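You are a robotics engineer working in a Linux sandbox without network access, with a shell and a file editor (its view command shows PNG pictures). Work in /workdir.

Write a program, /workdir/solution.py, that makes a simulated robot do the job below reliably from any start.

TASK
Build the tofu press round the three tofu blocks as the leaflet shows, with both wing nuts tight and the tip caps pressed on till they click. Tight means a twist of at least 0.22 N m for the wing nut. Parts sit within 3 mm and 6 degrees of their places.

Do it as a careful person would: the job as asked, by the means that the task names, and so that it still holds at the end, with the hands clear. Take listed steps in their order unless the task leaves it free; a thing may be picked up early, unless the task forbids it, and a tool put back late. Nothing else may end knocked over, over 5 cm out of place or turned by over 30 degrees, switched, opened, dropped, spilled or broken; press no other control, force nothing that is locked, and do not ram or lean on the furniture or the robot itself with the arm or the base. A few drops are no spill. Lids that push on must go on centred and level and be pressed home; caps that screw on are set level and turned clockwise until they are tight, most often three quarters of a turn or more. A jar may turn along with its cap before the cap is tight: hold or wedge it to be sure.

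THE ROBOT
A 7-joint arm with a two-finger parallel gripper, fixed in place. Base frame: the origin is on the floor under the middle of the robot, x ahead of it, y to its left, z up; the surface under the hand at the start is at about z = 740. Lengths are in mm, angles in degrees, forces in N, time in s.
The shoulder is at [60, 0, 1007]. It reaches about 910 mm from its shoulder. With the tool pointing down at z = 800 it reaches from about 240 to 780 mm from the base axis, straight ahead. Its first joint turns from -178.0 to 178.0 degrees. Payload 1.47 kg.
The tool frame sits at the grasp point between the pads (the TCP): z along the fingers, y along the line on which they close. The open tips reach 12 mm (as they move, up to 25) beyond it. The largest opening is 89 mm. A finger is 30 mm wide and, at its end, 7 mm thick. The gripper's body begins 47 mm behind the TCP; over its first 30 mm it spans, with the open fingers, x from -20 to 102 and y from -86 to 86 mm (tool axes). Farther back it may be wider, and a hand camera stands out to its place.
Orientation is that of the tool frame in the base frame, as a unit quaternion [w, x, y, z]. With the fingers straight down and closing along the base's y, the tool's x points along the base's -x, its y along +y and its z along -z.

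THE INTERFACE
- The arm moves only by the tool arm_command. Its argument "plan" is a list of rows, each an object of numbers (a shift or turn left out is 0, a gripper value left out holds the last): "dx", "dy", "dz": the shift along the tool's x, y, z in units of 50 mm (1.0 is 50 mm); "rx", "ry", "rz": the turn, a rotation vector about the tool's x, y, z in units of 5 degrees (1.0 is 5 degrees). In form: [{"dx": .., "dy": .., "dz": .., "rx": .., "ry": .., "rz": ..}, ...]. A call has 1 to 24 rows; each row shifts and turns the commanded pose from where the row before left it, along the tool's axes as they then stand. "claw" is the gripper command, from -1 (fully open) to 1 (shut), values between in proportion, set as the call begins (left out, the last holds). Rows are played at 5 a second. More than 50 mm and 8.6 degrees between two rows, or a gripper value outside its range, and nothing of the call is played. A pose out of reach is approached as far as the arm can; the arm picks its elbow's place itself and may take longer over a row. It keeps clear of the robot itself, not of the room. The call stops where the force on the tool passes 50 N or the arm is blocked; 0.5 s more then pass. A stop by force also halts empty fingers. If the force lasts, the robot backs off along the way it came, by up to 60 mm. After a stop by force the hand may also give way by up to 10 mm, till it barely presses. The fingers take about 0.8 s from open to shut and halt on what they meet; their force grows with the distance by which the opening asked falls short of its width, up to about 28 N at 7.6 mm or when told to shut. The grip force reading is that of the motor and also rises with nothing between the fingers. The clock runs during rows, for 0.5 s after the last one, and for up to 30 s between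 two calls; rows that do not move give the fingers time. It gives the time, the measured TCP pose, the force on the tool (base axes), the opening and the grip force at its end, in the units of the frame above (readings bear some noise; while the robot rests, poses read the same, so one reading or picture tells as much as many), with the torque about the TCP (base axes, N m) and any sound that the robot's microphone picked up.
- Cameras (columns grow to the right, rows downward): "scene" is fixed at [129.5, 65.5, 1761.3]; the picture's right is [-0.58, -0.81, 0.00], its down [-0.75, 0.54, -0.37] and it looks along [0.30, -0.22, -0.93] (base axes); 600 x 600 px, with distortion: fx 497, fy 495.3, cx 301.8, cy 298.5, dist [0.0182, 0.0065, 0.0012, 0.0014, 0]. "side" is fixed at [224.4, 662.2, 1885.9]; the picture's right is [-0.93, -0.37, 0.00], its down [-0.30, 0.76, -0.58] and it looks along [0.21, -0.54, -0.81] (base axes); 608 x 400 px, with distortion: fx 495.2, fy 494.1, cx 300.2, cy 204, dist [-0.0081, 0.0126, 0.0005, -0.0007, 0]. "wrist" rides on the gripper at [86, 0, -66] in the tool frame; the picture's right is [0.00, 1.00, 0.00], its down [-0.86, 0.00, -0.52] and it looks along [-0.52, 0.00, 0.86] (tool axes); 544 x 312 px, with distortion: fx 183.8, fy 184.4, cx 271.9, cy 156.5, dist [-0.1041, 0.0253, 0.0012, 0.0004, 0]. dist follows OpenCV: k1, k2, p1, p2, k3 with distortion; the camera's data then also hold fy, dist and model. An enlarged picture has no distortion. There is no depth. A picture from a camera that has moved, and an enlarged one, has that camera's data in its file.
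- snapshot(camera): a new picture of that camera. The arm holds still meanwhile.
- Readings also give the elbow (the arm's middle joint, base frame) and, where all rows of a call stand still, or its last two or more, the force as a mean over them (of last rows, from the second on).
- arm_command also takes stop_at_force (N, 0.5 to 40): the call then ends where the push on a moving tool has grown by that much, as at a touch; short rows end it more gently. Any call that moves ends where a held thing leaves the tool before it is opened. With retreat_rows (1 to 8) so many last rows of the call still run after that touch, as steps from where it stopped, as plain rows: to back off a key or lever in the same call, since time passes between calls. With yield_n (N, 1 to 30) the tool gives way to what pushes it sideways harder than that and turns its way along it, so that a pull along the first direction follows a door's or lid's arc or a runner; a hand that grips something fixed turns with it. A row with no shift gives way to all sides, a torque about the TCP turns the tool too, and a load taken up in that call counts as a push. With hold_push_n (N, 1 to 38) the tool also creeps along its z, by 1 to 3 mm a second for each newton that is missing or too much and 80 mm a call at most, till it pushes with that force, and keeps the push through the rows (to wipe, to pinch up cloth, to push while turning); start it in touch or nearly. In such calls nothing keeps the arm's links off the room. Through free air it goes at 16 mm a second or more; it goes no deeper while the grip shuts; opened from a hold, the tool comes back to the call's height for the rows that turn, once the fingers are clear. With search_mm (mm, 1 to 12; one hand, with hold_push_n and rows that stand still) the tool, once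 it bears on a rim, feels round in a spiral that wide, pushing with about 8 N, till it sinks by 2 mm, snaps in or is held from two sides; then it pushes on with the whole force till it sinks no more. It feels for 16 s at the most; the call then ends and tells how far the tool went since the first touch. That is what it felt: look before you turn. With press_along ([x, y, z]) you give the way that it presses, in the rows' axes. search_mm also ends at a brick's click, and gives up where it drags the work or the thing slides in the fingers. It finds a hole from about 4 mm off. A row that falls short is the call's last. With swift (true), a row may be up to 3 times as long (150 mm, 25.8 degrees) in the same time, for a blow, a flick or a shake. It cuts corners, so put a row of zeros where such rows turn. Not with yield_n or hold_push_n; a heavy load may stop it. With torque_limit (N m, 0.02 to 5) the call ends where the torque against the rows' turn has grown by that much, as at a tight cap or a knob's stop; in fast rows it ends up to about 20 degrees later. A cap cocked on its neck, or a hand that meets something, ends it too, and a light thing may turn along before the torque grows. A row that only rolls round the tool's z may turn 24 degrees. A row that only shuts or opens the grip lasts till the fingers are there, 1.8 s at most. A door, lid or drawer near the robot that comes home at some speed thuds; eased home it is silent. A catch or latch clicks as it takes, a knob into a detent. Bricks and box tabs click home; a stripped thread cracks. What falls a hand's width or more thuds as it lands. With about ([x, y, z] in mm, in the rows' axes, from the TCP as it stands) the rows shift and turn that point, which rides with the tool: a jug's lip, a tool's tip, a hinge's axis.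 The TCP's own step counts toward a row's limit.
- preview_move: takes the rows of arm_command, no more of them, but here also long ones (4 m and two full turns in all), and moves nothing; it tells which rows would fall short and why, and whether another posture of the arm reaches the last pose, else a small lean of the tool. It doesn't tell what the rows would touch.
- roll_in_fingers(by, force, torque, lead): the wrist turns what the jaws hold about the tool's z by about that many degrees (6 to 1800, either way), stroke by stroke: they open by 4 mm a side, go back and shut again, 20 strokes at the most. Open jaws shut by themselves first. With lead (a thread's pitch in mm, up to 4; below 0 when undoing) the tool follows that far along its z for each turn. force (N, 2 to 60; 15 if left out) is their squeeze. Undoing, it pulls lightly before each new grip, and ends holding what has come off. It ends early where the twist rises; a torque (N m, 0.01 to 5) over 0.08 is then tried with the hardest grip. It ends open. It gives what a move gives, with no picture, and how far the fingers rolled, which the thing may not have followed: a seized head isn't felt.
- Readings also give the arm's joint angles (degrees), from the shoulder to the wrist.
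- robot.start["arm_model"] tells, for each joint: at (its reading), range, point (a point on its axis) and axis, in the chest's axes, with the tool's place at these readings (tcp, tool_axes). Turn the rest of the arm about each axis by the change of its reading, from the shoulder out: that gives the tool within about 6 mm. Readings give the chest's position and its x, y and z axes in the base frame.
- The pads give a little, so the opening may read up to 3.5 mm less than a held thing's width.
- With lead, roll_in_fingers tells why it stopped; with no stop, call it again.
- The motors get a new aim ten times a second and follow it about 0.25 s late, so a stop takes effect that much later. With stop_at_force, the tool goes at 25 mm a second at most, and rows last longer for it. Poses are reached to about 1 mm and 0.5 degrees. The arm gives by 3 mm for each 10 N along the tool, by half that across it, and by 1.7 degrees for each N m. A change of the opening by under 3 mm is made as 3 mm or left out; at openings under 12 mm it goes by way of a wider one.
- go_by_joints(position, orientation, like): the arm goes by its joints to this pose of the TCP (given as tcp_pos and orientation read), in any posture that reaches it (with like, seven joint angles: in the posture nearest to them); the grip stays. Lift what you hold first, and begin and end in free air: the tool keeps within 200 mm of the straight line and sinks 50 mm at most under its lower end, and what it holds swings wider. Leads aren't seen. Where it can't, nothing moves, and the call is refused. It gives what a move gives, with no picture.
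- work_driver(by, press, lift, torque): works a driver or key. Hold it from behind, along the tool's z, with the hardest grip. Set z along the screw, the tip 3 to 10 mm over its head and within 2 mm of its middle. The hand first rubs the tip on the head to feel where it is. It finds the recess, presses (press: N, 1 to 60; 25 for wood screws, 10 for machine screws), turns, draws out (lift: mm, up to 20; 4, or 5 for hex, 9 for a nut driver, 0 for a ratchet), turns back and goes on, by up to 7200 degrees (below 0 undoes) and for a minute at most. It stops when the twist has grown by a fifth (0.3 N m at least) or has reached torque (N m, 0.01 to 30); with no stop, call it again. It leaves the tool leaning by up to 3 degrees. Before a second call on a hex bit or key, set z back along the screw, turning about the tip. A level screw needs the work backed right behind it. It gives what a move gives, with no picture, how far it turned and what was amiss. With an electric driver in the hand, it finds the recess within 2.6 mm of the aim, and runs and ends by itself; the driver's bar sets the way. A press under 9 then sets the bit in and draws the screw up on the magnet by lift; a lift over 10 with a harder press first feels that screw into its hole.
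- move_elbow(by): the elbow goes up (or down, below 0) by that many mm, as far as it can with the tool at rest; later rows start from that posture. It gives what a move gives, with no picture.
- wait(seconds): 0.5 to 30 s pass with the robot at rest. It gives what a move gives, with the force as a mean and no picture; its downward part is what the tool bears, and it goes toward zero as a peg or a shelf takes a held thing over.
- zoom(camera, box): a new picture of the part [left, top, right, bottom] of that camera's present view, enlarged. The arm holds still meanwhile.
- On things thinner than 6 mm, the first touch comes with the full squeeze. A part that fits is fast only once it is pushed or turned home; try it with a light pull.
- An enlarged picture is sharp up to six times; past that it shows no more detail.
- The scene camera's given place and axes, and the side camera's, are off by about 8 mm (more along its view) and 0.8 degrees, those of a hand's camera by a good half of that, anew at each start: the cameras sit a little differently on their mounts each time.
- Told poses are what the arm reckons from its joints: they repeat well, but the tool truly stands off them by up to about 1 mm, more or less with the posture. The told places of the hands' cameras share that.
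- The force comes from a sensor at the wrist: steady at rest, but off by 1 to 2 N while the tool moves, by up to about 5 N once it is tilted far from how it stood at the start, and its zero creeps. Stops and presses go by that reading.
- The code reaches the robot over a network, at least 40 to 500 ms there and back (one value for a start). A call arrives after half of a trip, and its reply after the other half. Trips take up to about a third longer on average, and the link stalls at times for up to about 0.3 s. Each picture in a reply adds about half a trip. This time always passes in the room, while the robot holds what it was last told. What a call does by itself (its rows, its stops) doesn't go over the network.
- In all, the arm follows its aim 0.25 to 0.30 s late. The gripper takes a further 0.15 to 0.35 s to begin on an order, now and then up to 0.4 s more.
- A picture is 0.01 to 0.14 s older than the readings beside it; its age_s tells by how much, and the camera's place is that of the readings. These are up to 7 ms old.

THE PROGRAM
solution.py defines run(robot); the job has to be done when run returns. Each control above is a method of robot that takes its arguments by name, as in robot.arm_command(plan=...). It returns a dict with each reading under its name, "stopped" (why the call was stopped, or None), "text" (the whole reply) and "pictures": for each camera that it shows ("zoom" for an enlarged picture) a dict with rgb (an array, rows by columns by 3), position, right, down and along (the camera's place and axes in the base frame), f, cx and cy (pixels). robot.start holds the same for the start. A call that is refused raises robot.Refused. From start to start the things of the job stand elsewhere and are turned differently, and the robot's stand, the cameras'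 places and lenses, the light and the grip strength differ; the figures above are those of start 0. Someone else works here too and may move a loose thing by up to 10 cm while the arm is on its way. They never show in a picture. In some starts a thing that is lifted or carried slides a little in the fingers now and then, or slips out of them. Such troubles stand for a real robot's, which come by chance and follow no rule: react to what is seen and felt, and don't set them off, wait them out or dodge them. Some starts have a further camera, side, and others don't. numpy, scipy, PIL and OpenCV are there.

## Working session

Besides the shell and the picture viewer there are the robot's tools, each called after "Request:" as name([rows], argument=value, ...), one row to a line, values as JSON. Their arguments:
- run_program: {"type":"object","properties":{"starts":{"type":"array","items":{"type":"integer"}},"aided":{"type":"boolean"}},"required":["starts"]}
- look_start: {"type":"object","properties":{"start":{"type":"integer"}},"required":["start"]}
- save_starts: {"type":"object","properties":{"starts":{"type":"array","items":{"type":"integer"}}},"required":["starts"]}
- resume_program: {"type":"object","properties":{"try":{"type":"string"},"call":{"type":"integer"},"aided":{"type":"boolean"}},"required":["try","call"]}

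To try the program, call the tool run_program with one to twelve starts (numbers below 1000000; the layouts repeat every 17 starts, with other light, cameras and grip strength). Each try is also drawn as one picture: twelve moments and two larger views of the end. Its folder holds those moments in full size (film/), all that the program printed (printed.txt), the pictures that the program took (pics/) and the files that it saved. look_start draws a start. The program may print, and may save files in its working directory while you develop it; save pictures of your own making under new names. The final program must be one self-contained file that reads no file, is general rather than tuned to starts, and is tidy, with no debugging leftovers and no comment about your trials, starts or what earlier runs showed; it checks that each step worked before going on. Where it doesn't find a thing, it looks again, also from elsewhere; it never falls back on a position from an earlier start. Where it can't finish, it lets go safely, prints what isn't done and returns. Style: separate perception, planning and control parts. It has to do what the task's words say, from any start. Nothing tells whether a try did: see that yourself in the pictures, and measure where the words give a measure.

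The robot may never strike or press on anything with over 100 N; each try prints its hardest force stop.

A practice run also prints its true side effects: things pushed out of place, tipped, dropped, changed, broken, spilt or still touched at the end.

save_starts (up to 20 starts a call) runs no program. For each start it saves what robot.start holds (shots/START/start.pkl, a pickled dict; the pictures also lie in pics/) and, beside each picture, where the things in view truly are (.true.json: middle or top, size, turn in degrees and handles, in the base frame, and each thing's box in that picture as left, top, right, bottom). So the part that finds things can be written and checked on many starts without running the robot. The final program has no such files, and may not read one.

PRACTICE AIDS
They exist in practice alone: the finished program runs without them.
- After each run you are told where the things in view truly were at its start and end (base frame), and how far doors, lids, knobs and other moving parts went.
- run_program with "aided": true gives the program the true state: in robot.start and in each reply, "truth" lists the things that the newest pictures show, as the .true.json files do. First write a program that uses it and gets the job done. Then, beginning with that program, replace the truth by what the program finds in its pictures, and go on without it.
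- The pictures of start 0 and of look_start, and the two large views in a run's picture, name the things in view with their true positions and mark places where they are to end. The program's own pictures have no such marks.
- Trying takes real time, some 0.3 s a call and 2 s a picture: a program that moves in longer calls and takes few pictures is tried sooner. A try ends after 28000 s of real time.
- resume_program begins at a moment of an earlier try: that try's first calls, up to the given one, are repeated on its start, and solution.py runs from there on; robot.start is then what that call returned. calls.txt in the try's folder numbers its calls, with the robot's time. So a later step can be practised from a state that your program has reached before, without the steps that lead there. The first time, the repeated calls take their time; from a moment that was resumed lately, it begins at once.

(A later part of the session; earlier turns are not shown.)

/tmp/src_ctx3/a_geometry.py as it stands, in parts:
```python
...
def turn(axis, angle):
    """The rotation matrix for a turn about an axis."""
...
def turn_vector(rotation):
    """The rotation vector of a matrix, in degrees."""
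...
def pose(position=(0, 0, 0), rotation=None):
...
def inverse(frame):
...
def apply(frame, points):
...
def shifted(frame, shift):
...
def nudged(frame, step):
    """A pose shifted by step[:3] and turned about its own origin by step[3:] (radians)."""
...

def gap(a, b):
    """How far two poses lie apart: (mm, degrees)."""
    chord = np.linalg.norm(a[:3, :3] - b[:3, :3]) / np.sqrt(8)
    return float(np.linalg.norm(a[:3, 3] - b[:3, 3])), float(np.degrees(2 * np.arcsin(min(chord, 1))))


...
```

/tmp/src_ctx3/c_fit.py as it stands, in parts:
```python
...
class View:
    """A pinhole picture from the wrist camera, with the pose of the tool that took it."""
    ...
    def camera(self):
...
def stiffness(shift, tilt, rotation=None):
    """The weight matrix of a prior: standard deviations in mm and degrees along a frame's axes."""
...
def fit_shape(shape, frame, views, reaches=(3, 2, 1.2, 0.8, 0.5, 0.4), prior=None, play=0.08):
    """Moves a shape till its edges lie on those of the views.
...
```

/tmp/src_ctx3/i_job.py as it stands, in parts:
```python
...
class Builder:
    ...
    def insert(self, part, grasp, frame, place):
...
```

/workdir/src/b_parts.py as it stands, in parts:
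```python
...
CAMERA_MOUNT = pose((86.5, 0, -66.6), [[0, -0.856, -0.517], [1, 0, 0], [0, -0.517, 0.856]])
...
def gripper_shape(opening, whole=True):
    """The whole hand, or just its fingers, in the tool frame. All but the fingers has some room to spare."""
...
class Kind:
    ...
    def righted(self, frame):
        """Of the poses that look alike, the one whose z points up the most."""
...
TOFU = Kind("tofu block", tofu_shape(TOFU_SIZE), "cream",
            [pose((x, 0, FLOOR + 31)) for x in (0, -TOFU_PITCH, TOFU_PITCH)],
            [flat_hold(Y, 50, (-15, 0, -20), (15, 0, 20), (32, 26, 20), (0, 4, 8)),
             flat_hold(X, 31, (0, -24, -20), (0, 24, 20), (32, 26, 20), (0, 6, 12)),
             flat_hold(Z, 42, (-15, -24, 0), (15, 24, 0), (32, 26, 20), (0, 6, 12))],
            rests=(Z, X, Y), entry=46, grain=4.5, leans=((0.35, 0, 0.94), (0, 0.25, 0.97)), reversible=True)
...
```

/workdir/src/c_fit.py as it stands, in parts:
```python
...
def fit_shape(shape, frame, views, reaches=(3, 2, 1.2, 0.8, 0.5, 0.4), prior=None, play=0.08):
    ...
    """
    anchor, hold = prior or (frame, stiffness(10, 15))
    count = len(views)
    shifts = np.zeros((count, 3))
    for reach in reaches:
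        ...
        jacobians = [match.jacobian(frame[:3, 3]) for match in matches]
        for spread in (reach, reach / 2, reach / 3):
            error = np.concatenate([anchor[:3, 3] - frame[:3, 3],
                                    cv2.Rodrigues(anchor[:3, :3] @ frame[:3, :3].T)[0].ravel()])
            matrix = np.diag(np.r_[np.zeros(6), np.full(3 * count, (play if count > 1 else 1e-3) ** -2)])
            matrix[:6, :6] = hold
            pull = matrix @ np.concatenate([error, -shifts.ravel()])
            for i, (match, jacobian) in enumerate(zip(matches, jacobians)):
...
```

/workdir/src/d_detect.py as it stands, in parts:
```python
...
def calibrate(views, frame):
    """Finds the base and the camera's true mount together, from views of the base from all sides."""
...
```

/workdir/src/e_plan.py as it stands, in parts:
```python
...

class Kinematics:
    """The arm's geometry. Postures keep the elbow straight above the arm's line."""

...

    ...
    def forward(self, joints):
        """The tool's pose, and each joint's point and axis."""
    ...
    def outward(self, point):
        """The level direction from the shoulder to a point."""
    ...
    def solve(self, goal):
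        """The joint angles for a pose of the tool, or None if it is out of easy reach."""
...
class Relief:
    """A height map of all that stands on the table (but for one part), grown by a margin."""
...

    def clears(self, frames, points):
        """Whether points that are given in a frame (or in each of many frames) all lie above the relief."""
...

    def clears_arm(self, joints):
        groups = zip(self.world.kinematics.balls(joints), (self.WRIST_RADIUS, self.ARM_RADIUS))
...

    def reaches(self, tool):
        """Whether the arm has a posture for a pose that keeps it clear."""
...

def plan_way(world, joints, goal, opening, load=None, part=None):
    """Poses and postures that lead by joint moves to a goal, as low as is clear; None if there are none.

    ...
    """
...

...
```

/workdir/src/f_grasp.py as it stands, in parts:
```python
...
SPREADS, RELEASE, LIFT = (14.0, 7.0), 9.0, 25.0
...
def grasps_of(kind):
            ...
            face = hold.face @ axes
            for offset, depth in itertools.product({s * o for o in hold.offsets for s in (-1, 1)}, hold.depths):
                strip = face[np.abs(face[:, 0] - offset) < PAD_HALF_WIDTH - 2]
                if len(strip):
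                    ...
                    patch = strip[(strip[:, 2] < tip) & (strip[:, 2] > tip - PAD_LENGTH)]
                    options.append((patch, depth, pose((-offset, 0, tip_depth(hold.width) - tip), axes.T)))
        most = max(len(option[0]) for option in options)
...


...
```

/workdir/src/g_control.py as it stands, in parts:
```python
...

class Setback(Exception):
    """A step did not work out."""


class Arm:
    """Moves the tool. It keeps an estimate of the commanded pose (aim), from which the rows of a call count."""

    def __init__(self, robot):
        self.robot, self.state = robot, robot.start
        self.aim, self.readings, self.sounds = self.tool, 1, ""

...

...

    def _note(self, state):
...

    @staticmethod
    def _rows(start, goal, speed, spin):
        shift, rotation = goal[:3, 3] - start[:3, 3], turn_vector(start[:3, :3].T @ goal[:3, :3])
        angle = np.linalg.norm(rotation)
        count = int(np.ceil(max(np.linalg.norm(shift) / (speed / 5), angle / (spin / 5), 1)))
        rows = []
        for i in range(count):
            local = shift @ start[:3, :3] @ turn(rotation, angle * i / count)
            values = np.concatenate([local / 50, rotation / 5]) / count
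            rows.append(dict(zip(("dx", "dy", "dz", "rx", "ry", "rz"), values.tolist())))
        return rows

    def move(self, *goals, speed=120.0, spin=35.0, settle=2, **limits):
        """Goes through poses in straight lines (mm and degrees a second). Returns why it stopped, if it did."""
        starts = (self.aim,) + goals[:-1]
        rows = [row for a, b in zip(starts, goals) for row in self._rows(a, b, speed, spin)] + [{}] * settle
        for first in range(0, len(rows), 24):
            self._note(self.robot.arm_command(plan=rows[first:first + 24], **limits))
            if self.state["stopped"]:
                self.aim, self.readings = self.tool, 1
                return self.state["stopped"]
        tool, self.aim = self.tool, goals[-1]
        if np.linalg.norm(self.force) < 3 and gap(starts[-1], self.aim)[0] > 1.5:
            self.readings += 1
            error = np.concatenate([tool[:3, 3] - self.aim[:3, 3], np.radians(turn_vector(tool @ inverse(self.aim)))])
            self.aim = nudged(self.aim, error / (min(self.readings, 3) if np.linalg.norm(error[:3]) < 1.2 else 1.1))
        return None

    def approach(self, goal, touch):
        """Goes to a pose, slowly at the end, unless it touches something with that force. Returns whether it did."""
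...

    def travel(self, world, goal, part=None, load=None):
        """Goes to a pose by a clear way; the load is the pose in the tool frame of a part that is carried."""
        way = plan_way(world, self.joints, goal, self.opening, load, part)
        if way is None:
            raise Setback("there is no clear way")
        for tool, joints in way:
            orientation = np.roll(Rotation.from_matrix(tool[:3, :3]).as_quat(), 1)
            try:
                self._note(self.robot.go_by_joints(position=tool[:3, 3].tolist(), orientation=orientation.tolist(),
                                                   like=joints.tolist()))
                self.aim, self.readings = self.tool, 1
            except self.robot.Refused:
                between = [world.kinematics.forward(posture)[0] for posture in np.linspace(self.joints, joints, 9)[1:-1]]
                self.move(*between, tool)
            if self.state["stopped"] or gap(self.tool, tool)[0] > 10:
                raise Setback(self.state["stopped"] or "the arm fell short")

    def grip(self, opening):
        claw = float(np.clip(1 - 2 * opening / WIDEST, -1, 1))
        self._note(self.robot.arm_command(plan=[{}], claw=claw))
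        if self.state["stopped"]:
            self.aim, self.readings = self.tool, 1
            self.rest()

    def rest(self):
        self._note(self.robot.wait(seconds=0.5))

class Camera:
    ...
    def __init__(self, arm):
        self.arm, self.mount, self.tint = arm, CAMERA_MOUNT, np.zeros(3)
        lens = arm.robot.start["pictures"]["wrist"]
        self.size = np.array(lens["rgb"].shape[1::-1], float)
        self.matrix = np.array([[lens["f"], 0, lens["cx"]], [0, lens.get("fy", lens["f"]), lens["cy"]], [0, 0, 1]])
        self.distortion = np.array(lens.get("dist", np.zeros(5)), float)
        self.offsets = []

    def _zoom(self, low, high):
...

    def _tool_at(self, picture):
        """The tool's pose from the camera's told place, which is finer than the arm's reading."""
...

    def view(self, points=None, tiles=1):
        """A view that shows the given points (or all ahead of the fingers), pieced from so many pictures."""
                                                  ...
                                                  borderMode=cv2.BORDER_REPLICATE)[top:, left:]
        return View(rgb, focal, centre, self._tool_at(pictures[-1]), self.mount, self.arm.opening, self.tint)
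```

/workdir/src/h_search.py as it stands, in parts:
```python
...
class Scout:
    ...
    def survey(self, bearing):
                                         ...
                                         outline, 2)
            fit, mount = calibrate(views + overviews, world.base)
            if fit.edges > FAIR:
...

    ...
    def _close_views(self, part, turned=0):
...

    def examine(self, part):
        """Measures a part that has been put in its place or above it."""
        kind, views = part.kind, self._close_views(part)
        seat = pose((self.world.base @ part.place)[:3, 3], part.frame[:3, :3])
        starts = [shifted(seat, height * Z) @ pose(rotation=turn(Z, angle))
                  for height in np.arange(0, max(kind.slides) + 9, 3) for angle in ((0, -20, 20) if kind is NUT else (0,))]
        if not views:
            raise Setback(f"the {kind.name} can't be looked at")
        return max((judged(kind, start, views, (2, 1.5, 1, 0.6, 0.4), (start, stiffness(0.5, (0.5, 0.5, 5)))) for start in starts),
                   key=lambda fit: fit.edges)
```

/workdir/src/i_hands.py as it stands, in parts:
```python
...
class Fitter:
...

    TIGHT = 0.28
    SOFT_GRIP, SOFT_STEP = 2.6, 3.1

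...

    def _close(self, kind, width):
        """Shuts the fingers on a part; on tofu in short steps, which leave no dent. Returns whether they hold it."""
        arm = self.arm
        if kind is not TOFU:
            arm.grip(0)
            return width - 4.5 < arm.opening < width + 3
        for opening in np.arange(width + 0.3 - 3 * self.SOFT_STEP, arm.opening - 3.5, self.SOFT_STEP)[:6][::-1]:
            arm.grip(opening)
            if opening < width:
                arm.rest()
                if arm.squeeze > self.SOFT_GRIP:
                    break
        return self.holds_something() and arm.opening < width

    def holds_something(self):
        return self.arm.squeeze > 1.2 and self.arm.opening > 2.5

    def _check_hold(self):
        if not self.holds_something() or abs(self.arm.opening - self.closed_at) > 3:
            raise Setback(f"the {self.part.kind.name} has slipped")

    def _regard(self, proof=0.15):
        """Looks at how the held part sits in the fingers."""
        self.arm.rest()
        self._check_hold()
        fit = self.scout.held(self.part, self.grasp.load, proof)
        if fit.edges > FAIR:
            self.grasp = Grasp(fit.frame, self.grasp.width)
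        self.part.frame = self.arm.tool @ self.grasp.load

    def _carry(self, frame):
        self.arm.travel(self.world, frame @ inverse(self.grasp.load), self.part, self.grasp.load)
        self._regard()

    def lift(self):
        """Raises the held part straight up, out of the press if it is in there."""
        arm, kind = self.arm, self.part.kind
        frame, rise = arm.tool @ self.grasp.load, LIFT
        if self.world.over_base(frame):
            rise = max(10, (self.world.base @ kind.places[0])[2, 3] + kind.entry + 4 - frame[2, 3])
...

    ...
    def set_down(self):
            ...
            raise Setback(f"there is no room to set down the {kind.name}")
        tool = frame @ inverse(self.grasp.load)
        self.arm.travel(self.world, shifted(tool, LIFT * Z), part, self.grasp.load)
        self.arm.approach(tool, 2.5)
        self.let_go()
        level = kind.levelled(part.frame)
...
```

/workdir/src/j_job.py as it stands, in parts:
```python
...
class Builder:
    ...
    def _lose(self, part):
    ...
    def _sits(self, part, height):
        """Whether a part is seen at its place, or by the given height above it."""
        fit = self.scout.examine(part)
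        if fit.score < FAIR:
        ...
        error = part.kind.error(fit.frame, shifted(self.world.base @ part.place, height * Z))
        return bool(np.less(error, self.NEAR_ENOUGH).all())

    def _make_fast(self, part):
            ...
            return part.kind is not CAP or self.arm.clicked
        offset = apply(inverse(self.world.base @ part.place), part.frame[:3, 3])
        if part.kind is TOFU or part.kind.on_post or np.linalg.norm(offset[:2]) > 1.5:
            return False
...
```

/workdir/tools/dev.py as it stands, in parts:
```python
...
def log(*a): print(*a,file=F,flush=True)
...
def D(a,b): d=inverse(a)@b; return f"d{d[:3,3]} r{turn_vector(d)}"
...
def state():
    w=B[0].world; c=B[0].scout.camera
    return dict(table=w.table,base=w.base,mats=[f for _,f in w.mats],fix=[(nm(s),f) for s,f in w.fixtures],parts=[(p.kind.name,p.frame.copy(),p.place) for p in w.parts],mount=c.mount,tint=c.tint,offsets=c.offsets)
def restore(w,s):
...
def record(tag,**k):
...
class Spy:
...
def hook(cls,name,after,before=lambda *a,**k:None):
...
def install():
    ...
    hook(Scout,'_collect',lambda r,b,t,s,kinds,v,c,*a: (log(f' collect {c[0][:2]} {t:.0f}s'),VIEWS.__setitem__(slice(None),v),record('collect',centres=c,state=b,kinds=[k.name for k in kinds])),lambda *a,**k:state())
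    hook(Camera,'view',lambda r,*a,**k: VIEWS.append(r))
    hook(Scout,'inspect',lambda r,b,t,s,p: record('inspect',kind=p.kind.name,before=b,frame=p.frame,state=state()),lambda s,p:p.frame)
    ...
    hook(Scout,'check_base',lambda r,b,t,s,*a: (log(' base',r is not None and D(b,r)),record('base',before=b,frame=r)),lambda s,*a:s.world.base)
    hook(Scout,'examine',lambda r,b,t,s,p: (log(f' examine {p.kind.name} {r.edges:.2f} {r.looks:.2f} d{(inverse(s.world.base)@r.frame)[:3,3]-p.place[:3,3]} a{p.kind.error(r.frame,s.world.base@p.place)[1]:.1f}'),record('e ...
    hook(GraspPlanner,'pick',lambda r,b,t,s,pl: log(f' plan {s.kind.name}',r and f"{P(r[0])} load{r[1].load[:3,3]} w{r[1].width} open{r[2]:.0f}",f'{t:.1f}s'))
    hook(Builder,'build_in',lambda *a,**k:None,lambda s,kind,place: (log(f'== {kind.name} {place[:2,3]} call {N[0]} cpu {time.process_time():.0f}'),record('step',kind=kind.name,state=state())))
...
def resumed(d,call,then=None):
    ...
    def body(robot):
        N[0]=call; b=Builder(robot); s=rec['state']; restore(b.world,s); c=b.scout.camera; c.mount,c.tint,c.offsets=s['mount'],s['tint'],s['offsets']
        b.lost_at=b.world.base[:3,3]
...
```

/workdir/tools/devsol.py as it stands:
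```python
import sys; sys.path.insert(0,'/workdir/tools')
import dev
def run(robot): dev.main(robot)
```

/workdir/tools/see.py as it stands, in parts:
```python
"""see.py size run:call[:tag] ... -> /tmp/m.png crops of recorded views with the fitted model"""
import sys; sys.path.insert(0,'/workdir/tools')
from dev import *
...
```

View /tmp/m.png

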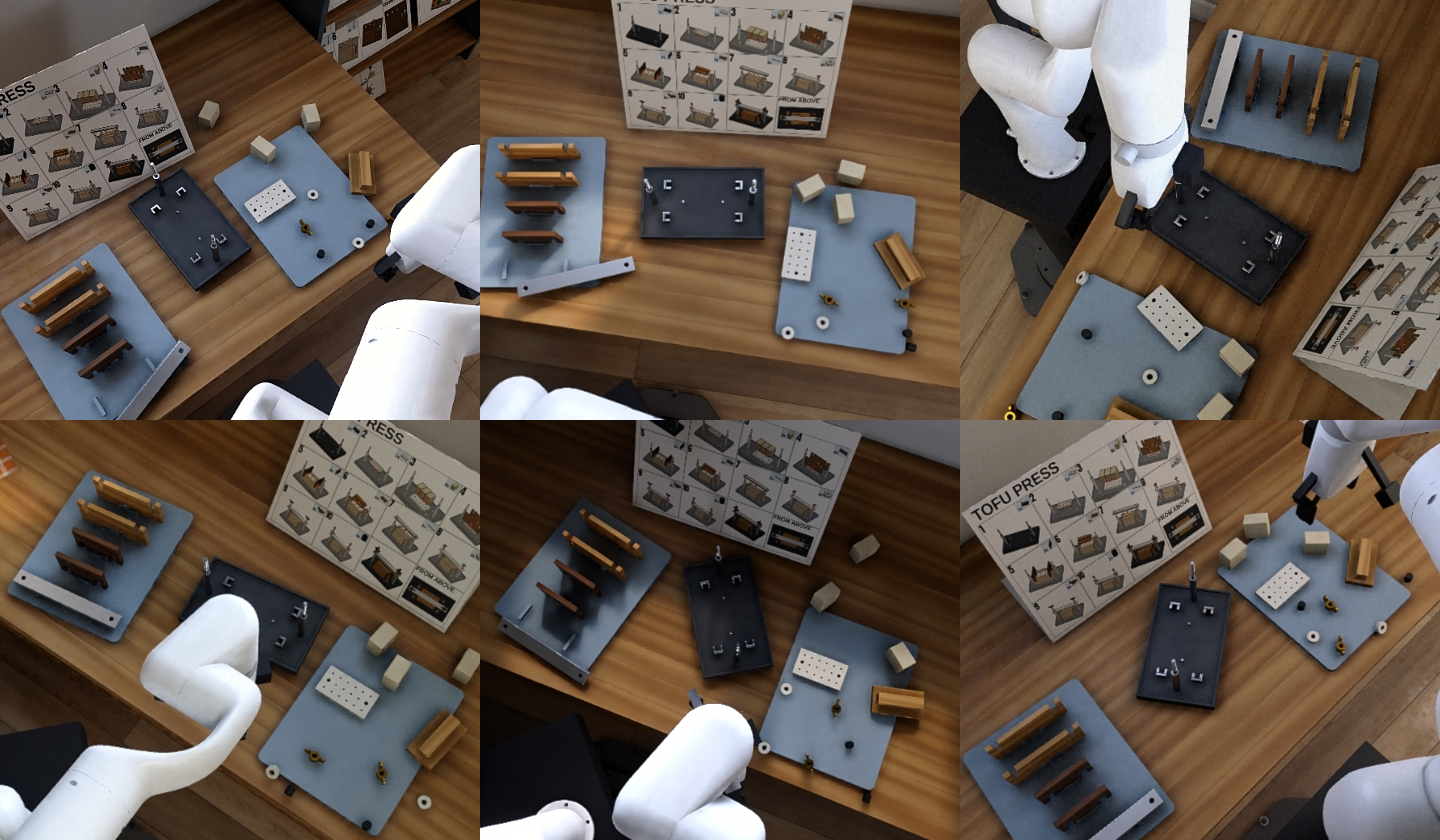

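```bash
cd /workdir && cp -r src /tmp/src_018 && cat > /tmp/ed.py <<'E'
def sub(f,a,b,n=1):
    p='/workdir/'+(f if '/' in f else 'src/'+f); s=open(p).read()
    assert s.count(a)>=1 and (n==0 or s.count(a)==n),(f,s.count(a),a[:70]); open(p,'w').write(s.replace(a,b))
def between(f,a,b,new):
    p='/workdir/'+(f if '/' in f else 'src/'+f); s=open(p).read()
    assert s.count(a)==1,(f,s.count(a),a); i=s.index(a); j=s.index(b,i+1) if b else len(s); open(p,'w').write(s[:i]+new+s[j:])
E
cp /tmp/ed.py tools/ed.py; cat > /tmp/e1.py <<'E'
import sys; sys.path.insert(0,'/workdir/tools')
from ed import *
between('g_control.py','    @staticmethod\n    def _rows','        for first in range(0, len(rows), 24):','''    def _rows(self, goals, speed, spin):
        """Rows that lead through poses. They are played in whole tenths, so each makes up for the one before."""
        rows, at = [], self.aim
        for start, goal in zip((self.aim,) + goals, goals):
            distance, angle = gap(start, goal)
            count = int(np.ceil(max(distance / (speed / 5), angle / (spin / 5), 1)))
            for i in range(count):
                step = inverse(at) @ nudged(start, offset(start, goal) * (i + 1) / count)
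                shift, rotation = np.round(step[:3, 3], 1), np.round(turn_vector(step), 1)
                rows.append(dict(zip(("dx", "dy", "dz", "rx", "ry", "rz"), np.r_[shift / 50, rotation / 5].tolist())))
                at = at @ nudged(np.eye(4), np.r_[shift, np.radians(rotation)])
        return rows

    def move(self, *goals, speed=120.0, spin=35.0, settle=2, **limits):
        """Goes through poses in straight lines (mm and degrees a second). Returns why it stopped, if it did."""
        rows, before = self._rows(goals, speed, spin) + [{}] * settle, ((self.aim,) + goals)[-2]
''')
between('g_control.py','        if np.linalg.norm(self.force) < 3 and gap(starts','            self.aim = nudged(self.aim, error /','''        if np.linalg.norm(self.force) < 3 and gap(before, self.aim)[0] > 1.5:
            self.readings, error = self.readings + 1, offset(self.aim, tool)
''')
sub('a_geometry.py','def gap(a, b):','''def offset(a, b):
    """The step by which one pose is nudged into another."""
    return np.r_[b[:3, 3] - a[:3, 3], np.radians(turn_vector(b[:3, :3] @ a[:3, :3].T))]


def gap(a, b):''')
sub('c_fit.py','''            error = np.concatenate([anchor[:3, 3] - frame[:3, 3],
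                                    cv2.Rodrigues(anchor[:3, :3] @ frame[:3, :3].T)[0].ravel()])
''','')
sub('c_fit.py','np.concatenate([error, -shifts.ravel()])','np.concatenate([offset(frame, anchor), -shifts.ravel()])')
sub('f_grasp.py','for offset, depth in itertools','for aside, depth in itertools')
sub('f_grasp.py','face[:, 0] - offset)','face[:, 0] - aside)')
sub('f_grasp.py','pose((-offset, 0,','pose((-aside, 0,')
sub('j_job.py','''        offset = apply(inverse(self.world.base @ part.place), part.frame[:3, 3])
        if part.kind is TOFU or part.kind.on_post or np.linalg.norm(offset[:2]) > 1.5:''','''        aside = np.linalg.norm(offset(self.world.base @ part.place, part.frame)[:2])
        if part.kind is TOFU or part.kind.on_post or aside > 1.5:''')
between('g_control.py','    def travel(','    def grip(','''    def travel(self, world, goal, part=None, load=None):
        """Goes to a pose by a clear way; the load is the pose in the tool frame of a part in the fingers."""
        for tool, joints in WayPlanner(world, self.opening, part, load).corners(self.joints, goal):
            orientation = np.roll(Rotation.from_matrix(tool[:3, :3]).as_quat(), 1)
            try:
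                self._note(self.robot.go_by_joints(position=tool[:3, 3].tolist(), orientation=orientation.tolist(),
                                                   like=joints.tolist()))
                self.aim, self.readings = self.tool, 1
            except self.robot.Refused:
                self.move(*[world.kinematics.forward(posture)[0] for posture in postures_between(self.joints, joints, 24)], tool)
            self._check_arrival(tool)

    def carry(self, world, goal, part, load):
        """Takes a part to a pose low and slowly, so that it doesn't fall or fly far if it slips."""
        self.move(*WayPlanner(world, self.opening, part, load).low_path(self.joints, goal), speed=150, spin=40)
        if not self.state["stopped"] and np.abs(self.joints - world.kinematics.solve(goal)).max() > self.POSTURE_PLAY:
            self.travel(world, goal, part, load)
        self._check_arrival(goal)

    def _check_arrival(self, goal):
        if self.state["stopped"] or gap(self.tool, goal)[0] > 10:
            raise Setback(self.state["stopped"] or "the arm fell short")

''')
sub('g_control.py','''class Setback(Exception):
    """A step did not work out."""


''','')
sub('g_control.py','''of a call count."""

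''','''of a call count."""

    POSTURE_PLAY = 25.0

''')
sub('e_plan.py','class Kinematics:','''class Setback(Exception):
    """A step can't be planned or did not work out."""


class Kinematics:''')
between('e_plan.py','    def clears(self','    def clears_arm','''    def clearance(self, frames, points):
        """How far points that are given in a frame (or in each of many frames) lie above the relief, at the least."""
        x, y, z = np.moveaxis(np.float32(frames[..., :3, :3] @ points.T + frames[..., :3, 3:]), -2, 0)
        i, j = (np.clip((v + self.HALF_SIZE) / self.cell, 0, len(self.heights) - 1).astype(int) for v in (x, y))
        return (z - self.heights[i, j]).min(-1)

    def clears(self, frames, points):
        return self.clearance(frames, points) > 0

''')
between('e_plan.py','def plan_way(',None,'''def postures_between(a, b, step):
    """The postures of a joint move, about so many mm of the hand's way apart."""
    return np.linspace(a, b, int(np.abs((b - a) * [9, 9, 9, 7, 4, 4, 3]).max() / step) + 3)[1:-1]


class WayPlanner:
    """Plans ways for the hand, and for a part that it holds (the load is its pose in the tool frame)."""

    def __init__(self, world, opening, part=None, load=None):
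        self.world, self.kinematics, self.part, self.hand = world, world.kinematics, part, gripper_shape(opening)
        self.tight, self.wide = Relief(world, 2, part), Relief(world, 20, part)
        self.body = np.vstack([self.hand.hull] + ([apply(load, part.kind.shape.hull)] if part else []))

    def _raised(self, tool, height):
        for inward in (0, 25, 60, 120, -40):
            lifted = shifted(tool, (height - tool[2, 3]) * Z - inward * self.kinematics.outward(tool[:3, 3]))
            posture = self.kinematics.solve(lifted)
            if posture is not None:
                return [(lifted, posture)]
        return []

    def _is_clear(self, posture, ends):
        """Whether a posture leaves room to spare; near the ends of the way less will do."""
        tool = self.kinematics.forward(posture)[0]
        away = min(np.abs(apply(tool - end, self.hand.corners)).max() for end in ends)
        return away <= 12 or ((self.wide if away > 70 else self.tight).clears(tool, self.body) and self.wide.clears_arm(posture))

    def corners(self, joints, goal):
        """Poses and postures that lead by joint moves to a goal."""
        ends, last = (self.kinematics.forward(joints)[0], goal), self.kinematics.solve(goal)
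        for height in self.world.table + np.array([0, 130, 170, 210, 250, 300, 360, 430] if last is not None else []):
            way = [step for tool in ends if height > tool[2, 3] + 10 for step in self._raised(tool, height)] + [(goal, last)]
            postures = [joints] + [posture for _, posture in way]
            if all(self._is_clear(posture, ends) for a, b in zip(postures, postures[1:]) for posture in postures_between(a, b, 12)):
                return way
        raise Setback("there is no clear way")

    def low_path(self, joints, goal):
        """Poses in short steps along the way to a goal, lowered to just above all that stands on the table."""
        tools = [self.kinematics.forward(joints)[0]]
        for corner, posture in self.corners(joints, goal):
            tools += [self.kinematics.forward(between)[0] for between in postures_between(joints, posture, 20)] + [corner]
            joints = posture
        tools = np.array(tools)
        tops = [apply(part.frame, part.kind.shape.corners)[:, 2].max() for part in self.world.parts
                if part.place is None and part is not self.part]
        lowest = (tools[:, 2, :3] @ self.body.T).min(1) + tools[:, 2, 3]
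        drops = np.minimum(self.wide.clearance(tools, self.body), lowest - max(tops, default=0) - 5)
        drops *= [0] + [drop > 0 and self.wide.reaches(shifted(tool, -drop * Z)) for tool, drop in zip(tools[1:-1], drops[1:])] + [0]
        along = np.cumsum([0] + [np.abs(apply(a - b, self.body)[:, :2]).max() for a, b in zip(tools, tools[1:])])
        heights = (tools[:, 2, 3] - drops - 3 * np.maximum(np.abs(along - along[:, None]) - 20, 0)).max(1)
        tools[:, 2, 3] = np.minimum(tools[:, 2, 3], heights)
        return [tool for tool, after in zip(tools[1:], tools[2:]) if max(gap(tool, after)) > 2] + [goal]
''')
# camera
between('g_control.py','        self.arm, self.mount, self.tint = arm, CAMERA_MOUNT','        self.size =','''        lens = arm.robot.start["pictures"]["wrist"]
        self.arm, self.tint, self.readings = arm, np.zeros(3), []
        self.told_mount, self.told_shift = inverse(arm.tool) @ self._told_place(lens), np.zeros(3)
        self.mount = self.told_mount
''')
sub('g_control.py','        self.offsets = []\n','')
between('g_control.py','    def _tool_at(','    def view(','''    @staticmethod
    def _told_place(picture):
        axes = Rotation.from_matrix(np.transpose([picture["right"], picture["down"], picture["along"]]))
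        return pose(picture["position"], axes.as_matrix())

    def _tool_at(self, place):
        """The tool's pose from the camera's told place, which is finer than the arm's reading."""
        return shifted(place @ inverse(self.told_mount), -self.told_shift)

    def align(self, views):
        """Matches the camera's told places so far to the arm's readings, and corrects the given views by that."""
        viewpoints = [shifted(view.tool, self.told_shift) @ self.told_mount for view in views]
        tools, places = np.swapaxes(self.readings, 0, 1)
        rows = [np.hstack([tool[:3, :3], np.eye(3)]) for tool in tools] + [np.diag([0, 0, 0, 0.25, 0.25, 0.8])]
        shifts = np.linalg.lstsq(np.vstack(rows), np.r_[(places - tools)[:, :3, 3].ravel(), np.zeros(6)], rcond=None)[0]
        rotation = Rotation.from_matrix(np.swapaxes(tools, 1, 2)[:, :3, :3] @ places[:, :3, :3]).mean().as_matrix()
        self.told_mount, self.told_shift = pose(shifts[:3], rotation), shifts[3:]
        for view, place in zip(views, viewpoints):
            view.tool = self._tool_at(place)

''')
sub('g_control.py','''        return View(rgb, focal, centre, self._tool_at(pictures[-1]), self.mount''','''        place = self._told_place(pictures[-1])
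        self.readings.append((self.arm.tool, place))
        return View(rgb, focal, centre, self._tool_at(place), self.mount''')
sub('h_search.py','            fit, mount = calibrate(','            camera.align(views + overviews)\n            fit, mount = calibrate(')
sub('tools/dev.py','offsets=c.offsets','told=(c.told_mount,c.told_shift)')
sub('tools/dev.py',"c.mount,c.tint,c.offsets=s['mount'],s['tint'],s['offsets']","c.mount,c.tint,(c.told_mount,c.told_shift)=s['mount'],s['tint'],s['told']")
sub('tools/dev.py',"    hook(Camera,'view'","""    hook(Camera,'align',lambda r,b,t,s,v: log(' align',D(CAMERA_MOUNT,s.told_mount),s.told_shift,'res',np.array([gap(s._tool_at(p),t)[0] for t,p in s.readings])))
    hook(Arm,'carry',lambda r,b,t,s,w,g,*a: log(' carried dj',np.round(s.joints-w.kinematics.solve(g)),f'{t:.1f}s'))
    hook(Camera,'view'""")
E
python /tmp/e1.py; grep -n "arm_command\|'w\|w[0-9]" runs/020_start103/log.txt | sed 's/\[[^]]*\]//g; s/ T[-0-9.]*//; s/{.claw.://; s/  */ /g' | cut -d' ' -f3- | sed -n 1,60p | cut -c1-60 | paste - - - 
```

```text
go_ t166 F w88.8 g0.1 	wai t167 F w88.8 g0.1 	go_ t170 F w88.8 g0.0 
wai t171 F w88.8 g0.2 	tofu block (703.7 228.6 781.5 y-29.9 t0.0v) load w50 open64 	arm1 -0.44} t173 F w64.0 g0.0 
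go_ t175 F w64.0 g0.0 	wai t177 F w64.0 g0.1 	arm8 {'stop_at_force': 4} t179 F w64.0 g0.0 
arm6 {'stop_at_force': 4} t181 F w64.0 g0.0 	arm1 -0.18} t182 F w52.0 g0.1 	arm1 -0.11} t184 F w49.1 g1.3 
wai t185 F w49.1 g1.0 	wai t186 F w49.1 g0.7 	arm1 -0.04} t188 F w46.8 g2.3 STOP stopped in row 1: the hel
wai t189 F w46.8 g1.4 	wai t190 F w46.8 g1.5 	arm1 -0.28} t192 F w56.8 g0.1 
arm1 -0.18} t193 F w52.8 g0.1 	arm1 -0.11} t194 F w50.1 g0.3 	wai t195 F w50.1 g0.9 
wai t196 F w50.1 g0.7 	arm1 -0.04} t198 F w45.2 g3.4 	wai t199 F w45.2 g3.1 
wai t200 F w45.2 g3.2 	arm1 -0.28} t201 F w57.2 g0.2 	arm1 -0.18} t202 F w52.0 g0.0 
arm1 -0.11} t204 F w49.1 g0.5 	wai t205 F w49.7 g1.1 	wai t206 F w49.7 g1.1 
arm1 -0.04} t208 F w47.2 g2.0 STOP stopped in row 1: the hel	wai t209 F w46.8 g2.1 	wai t210 F w46.8 g1.9 
arm1 -0.28} t212 F w56.8 g0.1 	arm1 -0.18} t213 F w52.8 g0.0 	arm1 -0.11} t214 F w49.1 g0.7 
wai t216 F w49.1 g1.3 	wai t217 F w49.1 g1.1 	arm1 -0.04} t219 F w45.6 g3.3 
wai t220 F w45.6 g3.4 	wai t221 F w45.6 g3.4 	arm1 -0.28} t222 F w57.2 g0.1 
arm1 -0.18} t224 F w52.4 g0.0 	arm1 -0.11} t225 F w49.7 g0.4 	wai t226 F w49.7 g0.7 
wai t227 F w49.7 g0.5 	arm1 -0.04} t229 F w48.0 g5.0 STOP stopped in row 1: the hel	wai t230 F w46.8 g1.3 
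wai t232 F w46.8 g2.5 	arm1 -0.28} t233 F w56.4 g0.1 	arm1 -0.16} t234 F w51.6 g0.1 
arm1 -0.09} t235 F w41.6 g8.7 	wai t236 F w48.8 g0.8 	wai t238 F w48.8 g0.7 
arm1 -0.02} t239 F w44.5 g4.0 	wai t240 F w44.5 g4.0 	wai t241 F w44.5 g4.2 
arm1 -0.28} t242 F w57.2 g0.1 	arm1 -0.16} t244 F w51.2 g0.0 	arm1 -0.09} t245 F w48.4 g1.6 
```

```bash
cd /workdir && cat > /tmp/e2.py <<'E'
import sys; sys.path.insert(0,'/workdir/tools')
from ed import *
between('g_control.py','            self._check_arrival(tool)','    def grip(','''            if self.state["stopped"] or gap(self.tool, tool)[0] > 10:
                raise Setback(self.state["stopped"] or "the arm fell short")

    def carry(self, world, goal, part, load):
        """Takes a part to a pose low and slowly, so that it can't fall or fly far. Returns whether it got there."""
        if self.move(*WayPlanner(world, self.opening, part, load).low_path(self.joints, goal), speed=150, spin=40):
            return False
        if np.abs(self.joints - world.kinematics.solve(goal)).max() > self.POSTURE_PLAY or gap(self.tool, goal)[0] > 5:
            self.travel(world, goal, part, load)
        return True

''')
between('i_hands.py','    TIGHT = 0.28','    def __init__','''    TIGHT = 0.3
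    SOFT_STEP = 3.1

''')
between('i_hands.py','    def _close(self','    def _regard(','''    def _close(self, kind, width):
        """Shuts the fingers on a part; on tofu in short steps, which leave no dent. Returns whether they hold it."""
        arm = self.arm
        if kind is not TOFU:
            arm.grip(0)
            return width - 4.5 < arm.opening < width + 3
        for tightest in 0.942 * width - np.array([1.0, 2.5]):
            for opening in np.arange(tightest, max(arm.opening - 3.5, width + 3), self.SOFT_STEP)[:6][::-1]:
                arm.grip(opening)
                if opening < width:
                    self._await_calm(opening)
            if arm.squeeze > 1:
                return True
        return False

    def _await_calm(self, opening):
        """Waits till the fingers have stopped swinging round the opening asked."""
        calm = 0
        for _ in range(12):
            self.arm.rest()
            calm = calm + 1 if abs(self.arm.opening - opening) < 1.5 and self.arm.squeeze < 6 else 0
            if calm == 2:
                return

    def holds_something(self):
        return self.arm.squeeze > 0.45 and self.arm.opening > 2.5

''')
sub('i_hands.py','''        self._check_hold()
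''','''        self.part.frame = self.arm.tool @ self.grasp.load
        if not self.holds_something() or abs(self.arm.opening - self.closed_at) > 3:
            raise Setback(f"the {self.part.kind.name} has slipped")
''')
between('i_hands.py','    def _carry(','    def lift(','''    def _carry(self, frame):
        for _ in range(3):
            arrived = self.arm.carry(self.world, frame @ inverse(self.grasp.load), self.part, self.grasp.load)
            self._regard()
            if arrived:
                return
        raise Setback(f"the {self.part.kind.name} can't be carried")

''')
sub('i_hands.py','''        tool = frame @ inverse(self.grasp.load)
        self.arm.travel(self.world, shifted(tool, LIFT * Z), part, self.grasp.load)
        self.arm.approach(tool, 2.5)
''','''        self.closed_at = self.arm.opening
        self._carry(shifted(frame, LIFT * Z))
        self.arm.approach(frame @ inverse(self.grasp.load), 2.5)
''')
# examine
between('h_search.py','    def examine(',None,'''    def examine(self, part):
        """The pose of a part that has been put in its place or above it, or None if it is not seen there."""
        kind, seat = part.kind, pose((self.world.base @ part.place)[:3, 3], part.frame[:3, :3])
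        starts = [shifted(seat, height * Z) @ pose(rotation=turn(Z, angle))
                  for height in np.arange(0, max(kind.slides) + 9, 3) for angle in ((0, -20, 20) if kind is NUT else (0,))]
        for turned in (0, 80, 40):
            views = self._close_views(part, turned)
            fit = max((fit_shape(kind.shape, start, views, (2, 1.5, 1, 0.6, 0.4), (start, stiffness(0.5, (0.5, 0.5, 5))), 0.1)
                       for start in starts), key=lambda fit: fit.edges)
            if fit.edges > FAIR:
                return kind.righted(fit.frame)
        return None
''')
between('j_job.py','        fit = self.scout.examine(part)','        return bool(np.less','''        frame = self.scout.examine(part)
        if frame is None:
            self._lose(part)
            raise Setback(f"the {part.kind.name} is not in its place")
        part.frame = frame
        error = part.kind.error(frame, shifted(self.world.base @ part.place, height * Z))
''')
between('tools/dev.py',"    hook(Scout,'examine'","    hook(GraspPlanner,'pick'","""    E=[]; hook(h_search,'fit_shape',lambda r,*a,**k: E.append(r.edges))
    hook(Scout,'examine',lambda r,b,t,s,p: (log(f' examine {p.kind.name} {max(E):.2f}',r is not None and f'd{(inverse(s.world.base)@r)[:3,3]-p.place[:3,3]} a{p.kind.error(r,s.world.base@p.place)[1]:.1f}'),record('examine',kind=p.kind.name,before=b,frame=b if r is None else r,place=p.place,state=state())),lambda s,p:(E.clear(),p.frame)[1])
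""")
E
python /tmp/e2.py; grep -h " examine" runs/018*/log.txt | awk '{k=$2 $3; a[k]=a[k] " " $4} END{for(k in a)print k,a[k]}'; python tools/build.py; python -c "import solution"; wc -l solution.py
```

```text
crossbar  0.69 0.64 0.64 0.63
pressblock  0.59 0.58 0.64 0.55
shortwall  0.62 0.57 0.52 0.55 0.56 0.64 0.59 0.56
longwall  0.72 0.74 0.71 0.74 0.75 0.78 0.68 0.72
drainplate  0.87 0.87 0.81 0.86 0.75
nylonwasher  0.57 0.54 0.40 0.34 0.67 0.57 0.59 0.57
wingnut  0.71 0.68 0.68 0.67 0.70 0.67 0.71 0.68
tofublock  0.53 0.59 0.58 0.55 0.53 0.49 0.62 0.61 0.51 0.63 0.58 0.53 0.65 0.64
tipcap  0.58 0.56 0.54 0.52 0.64 0.63 0.63 0.63
2180 lines
2180 solution.py
```

```bash
cd /workdir && cp tools/devsol.py solution.py
```

```text
(no output)
```

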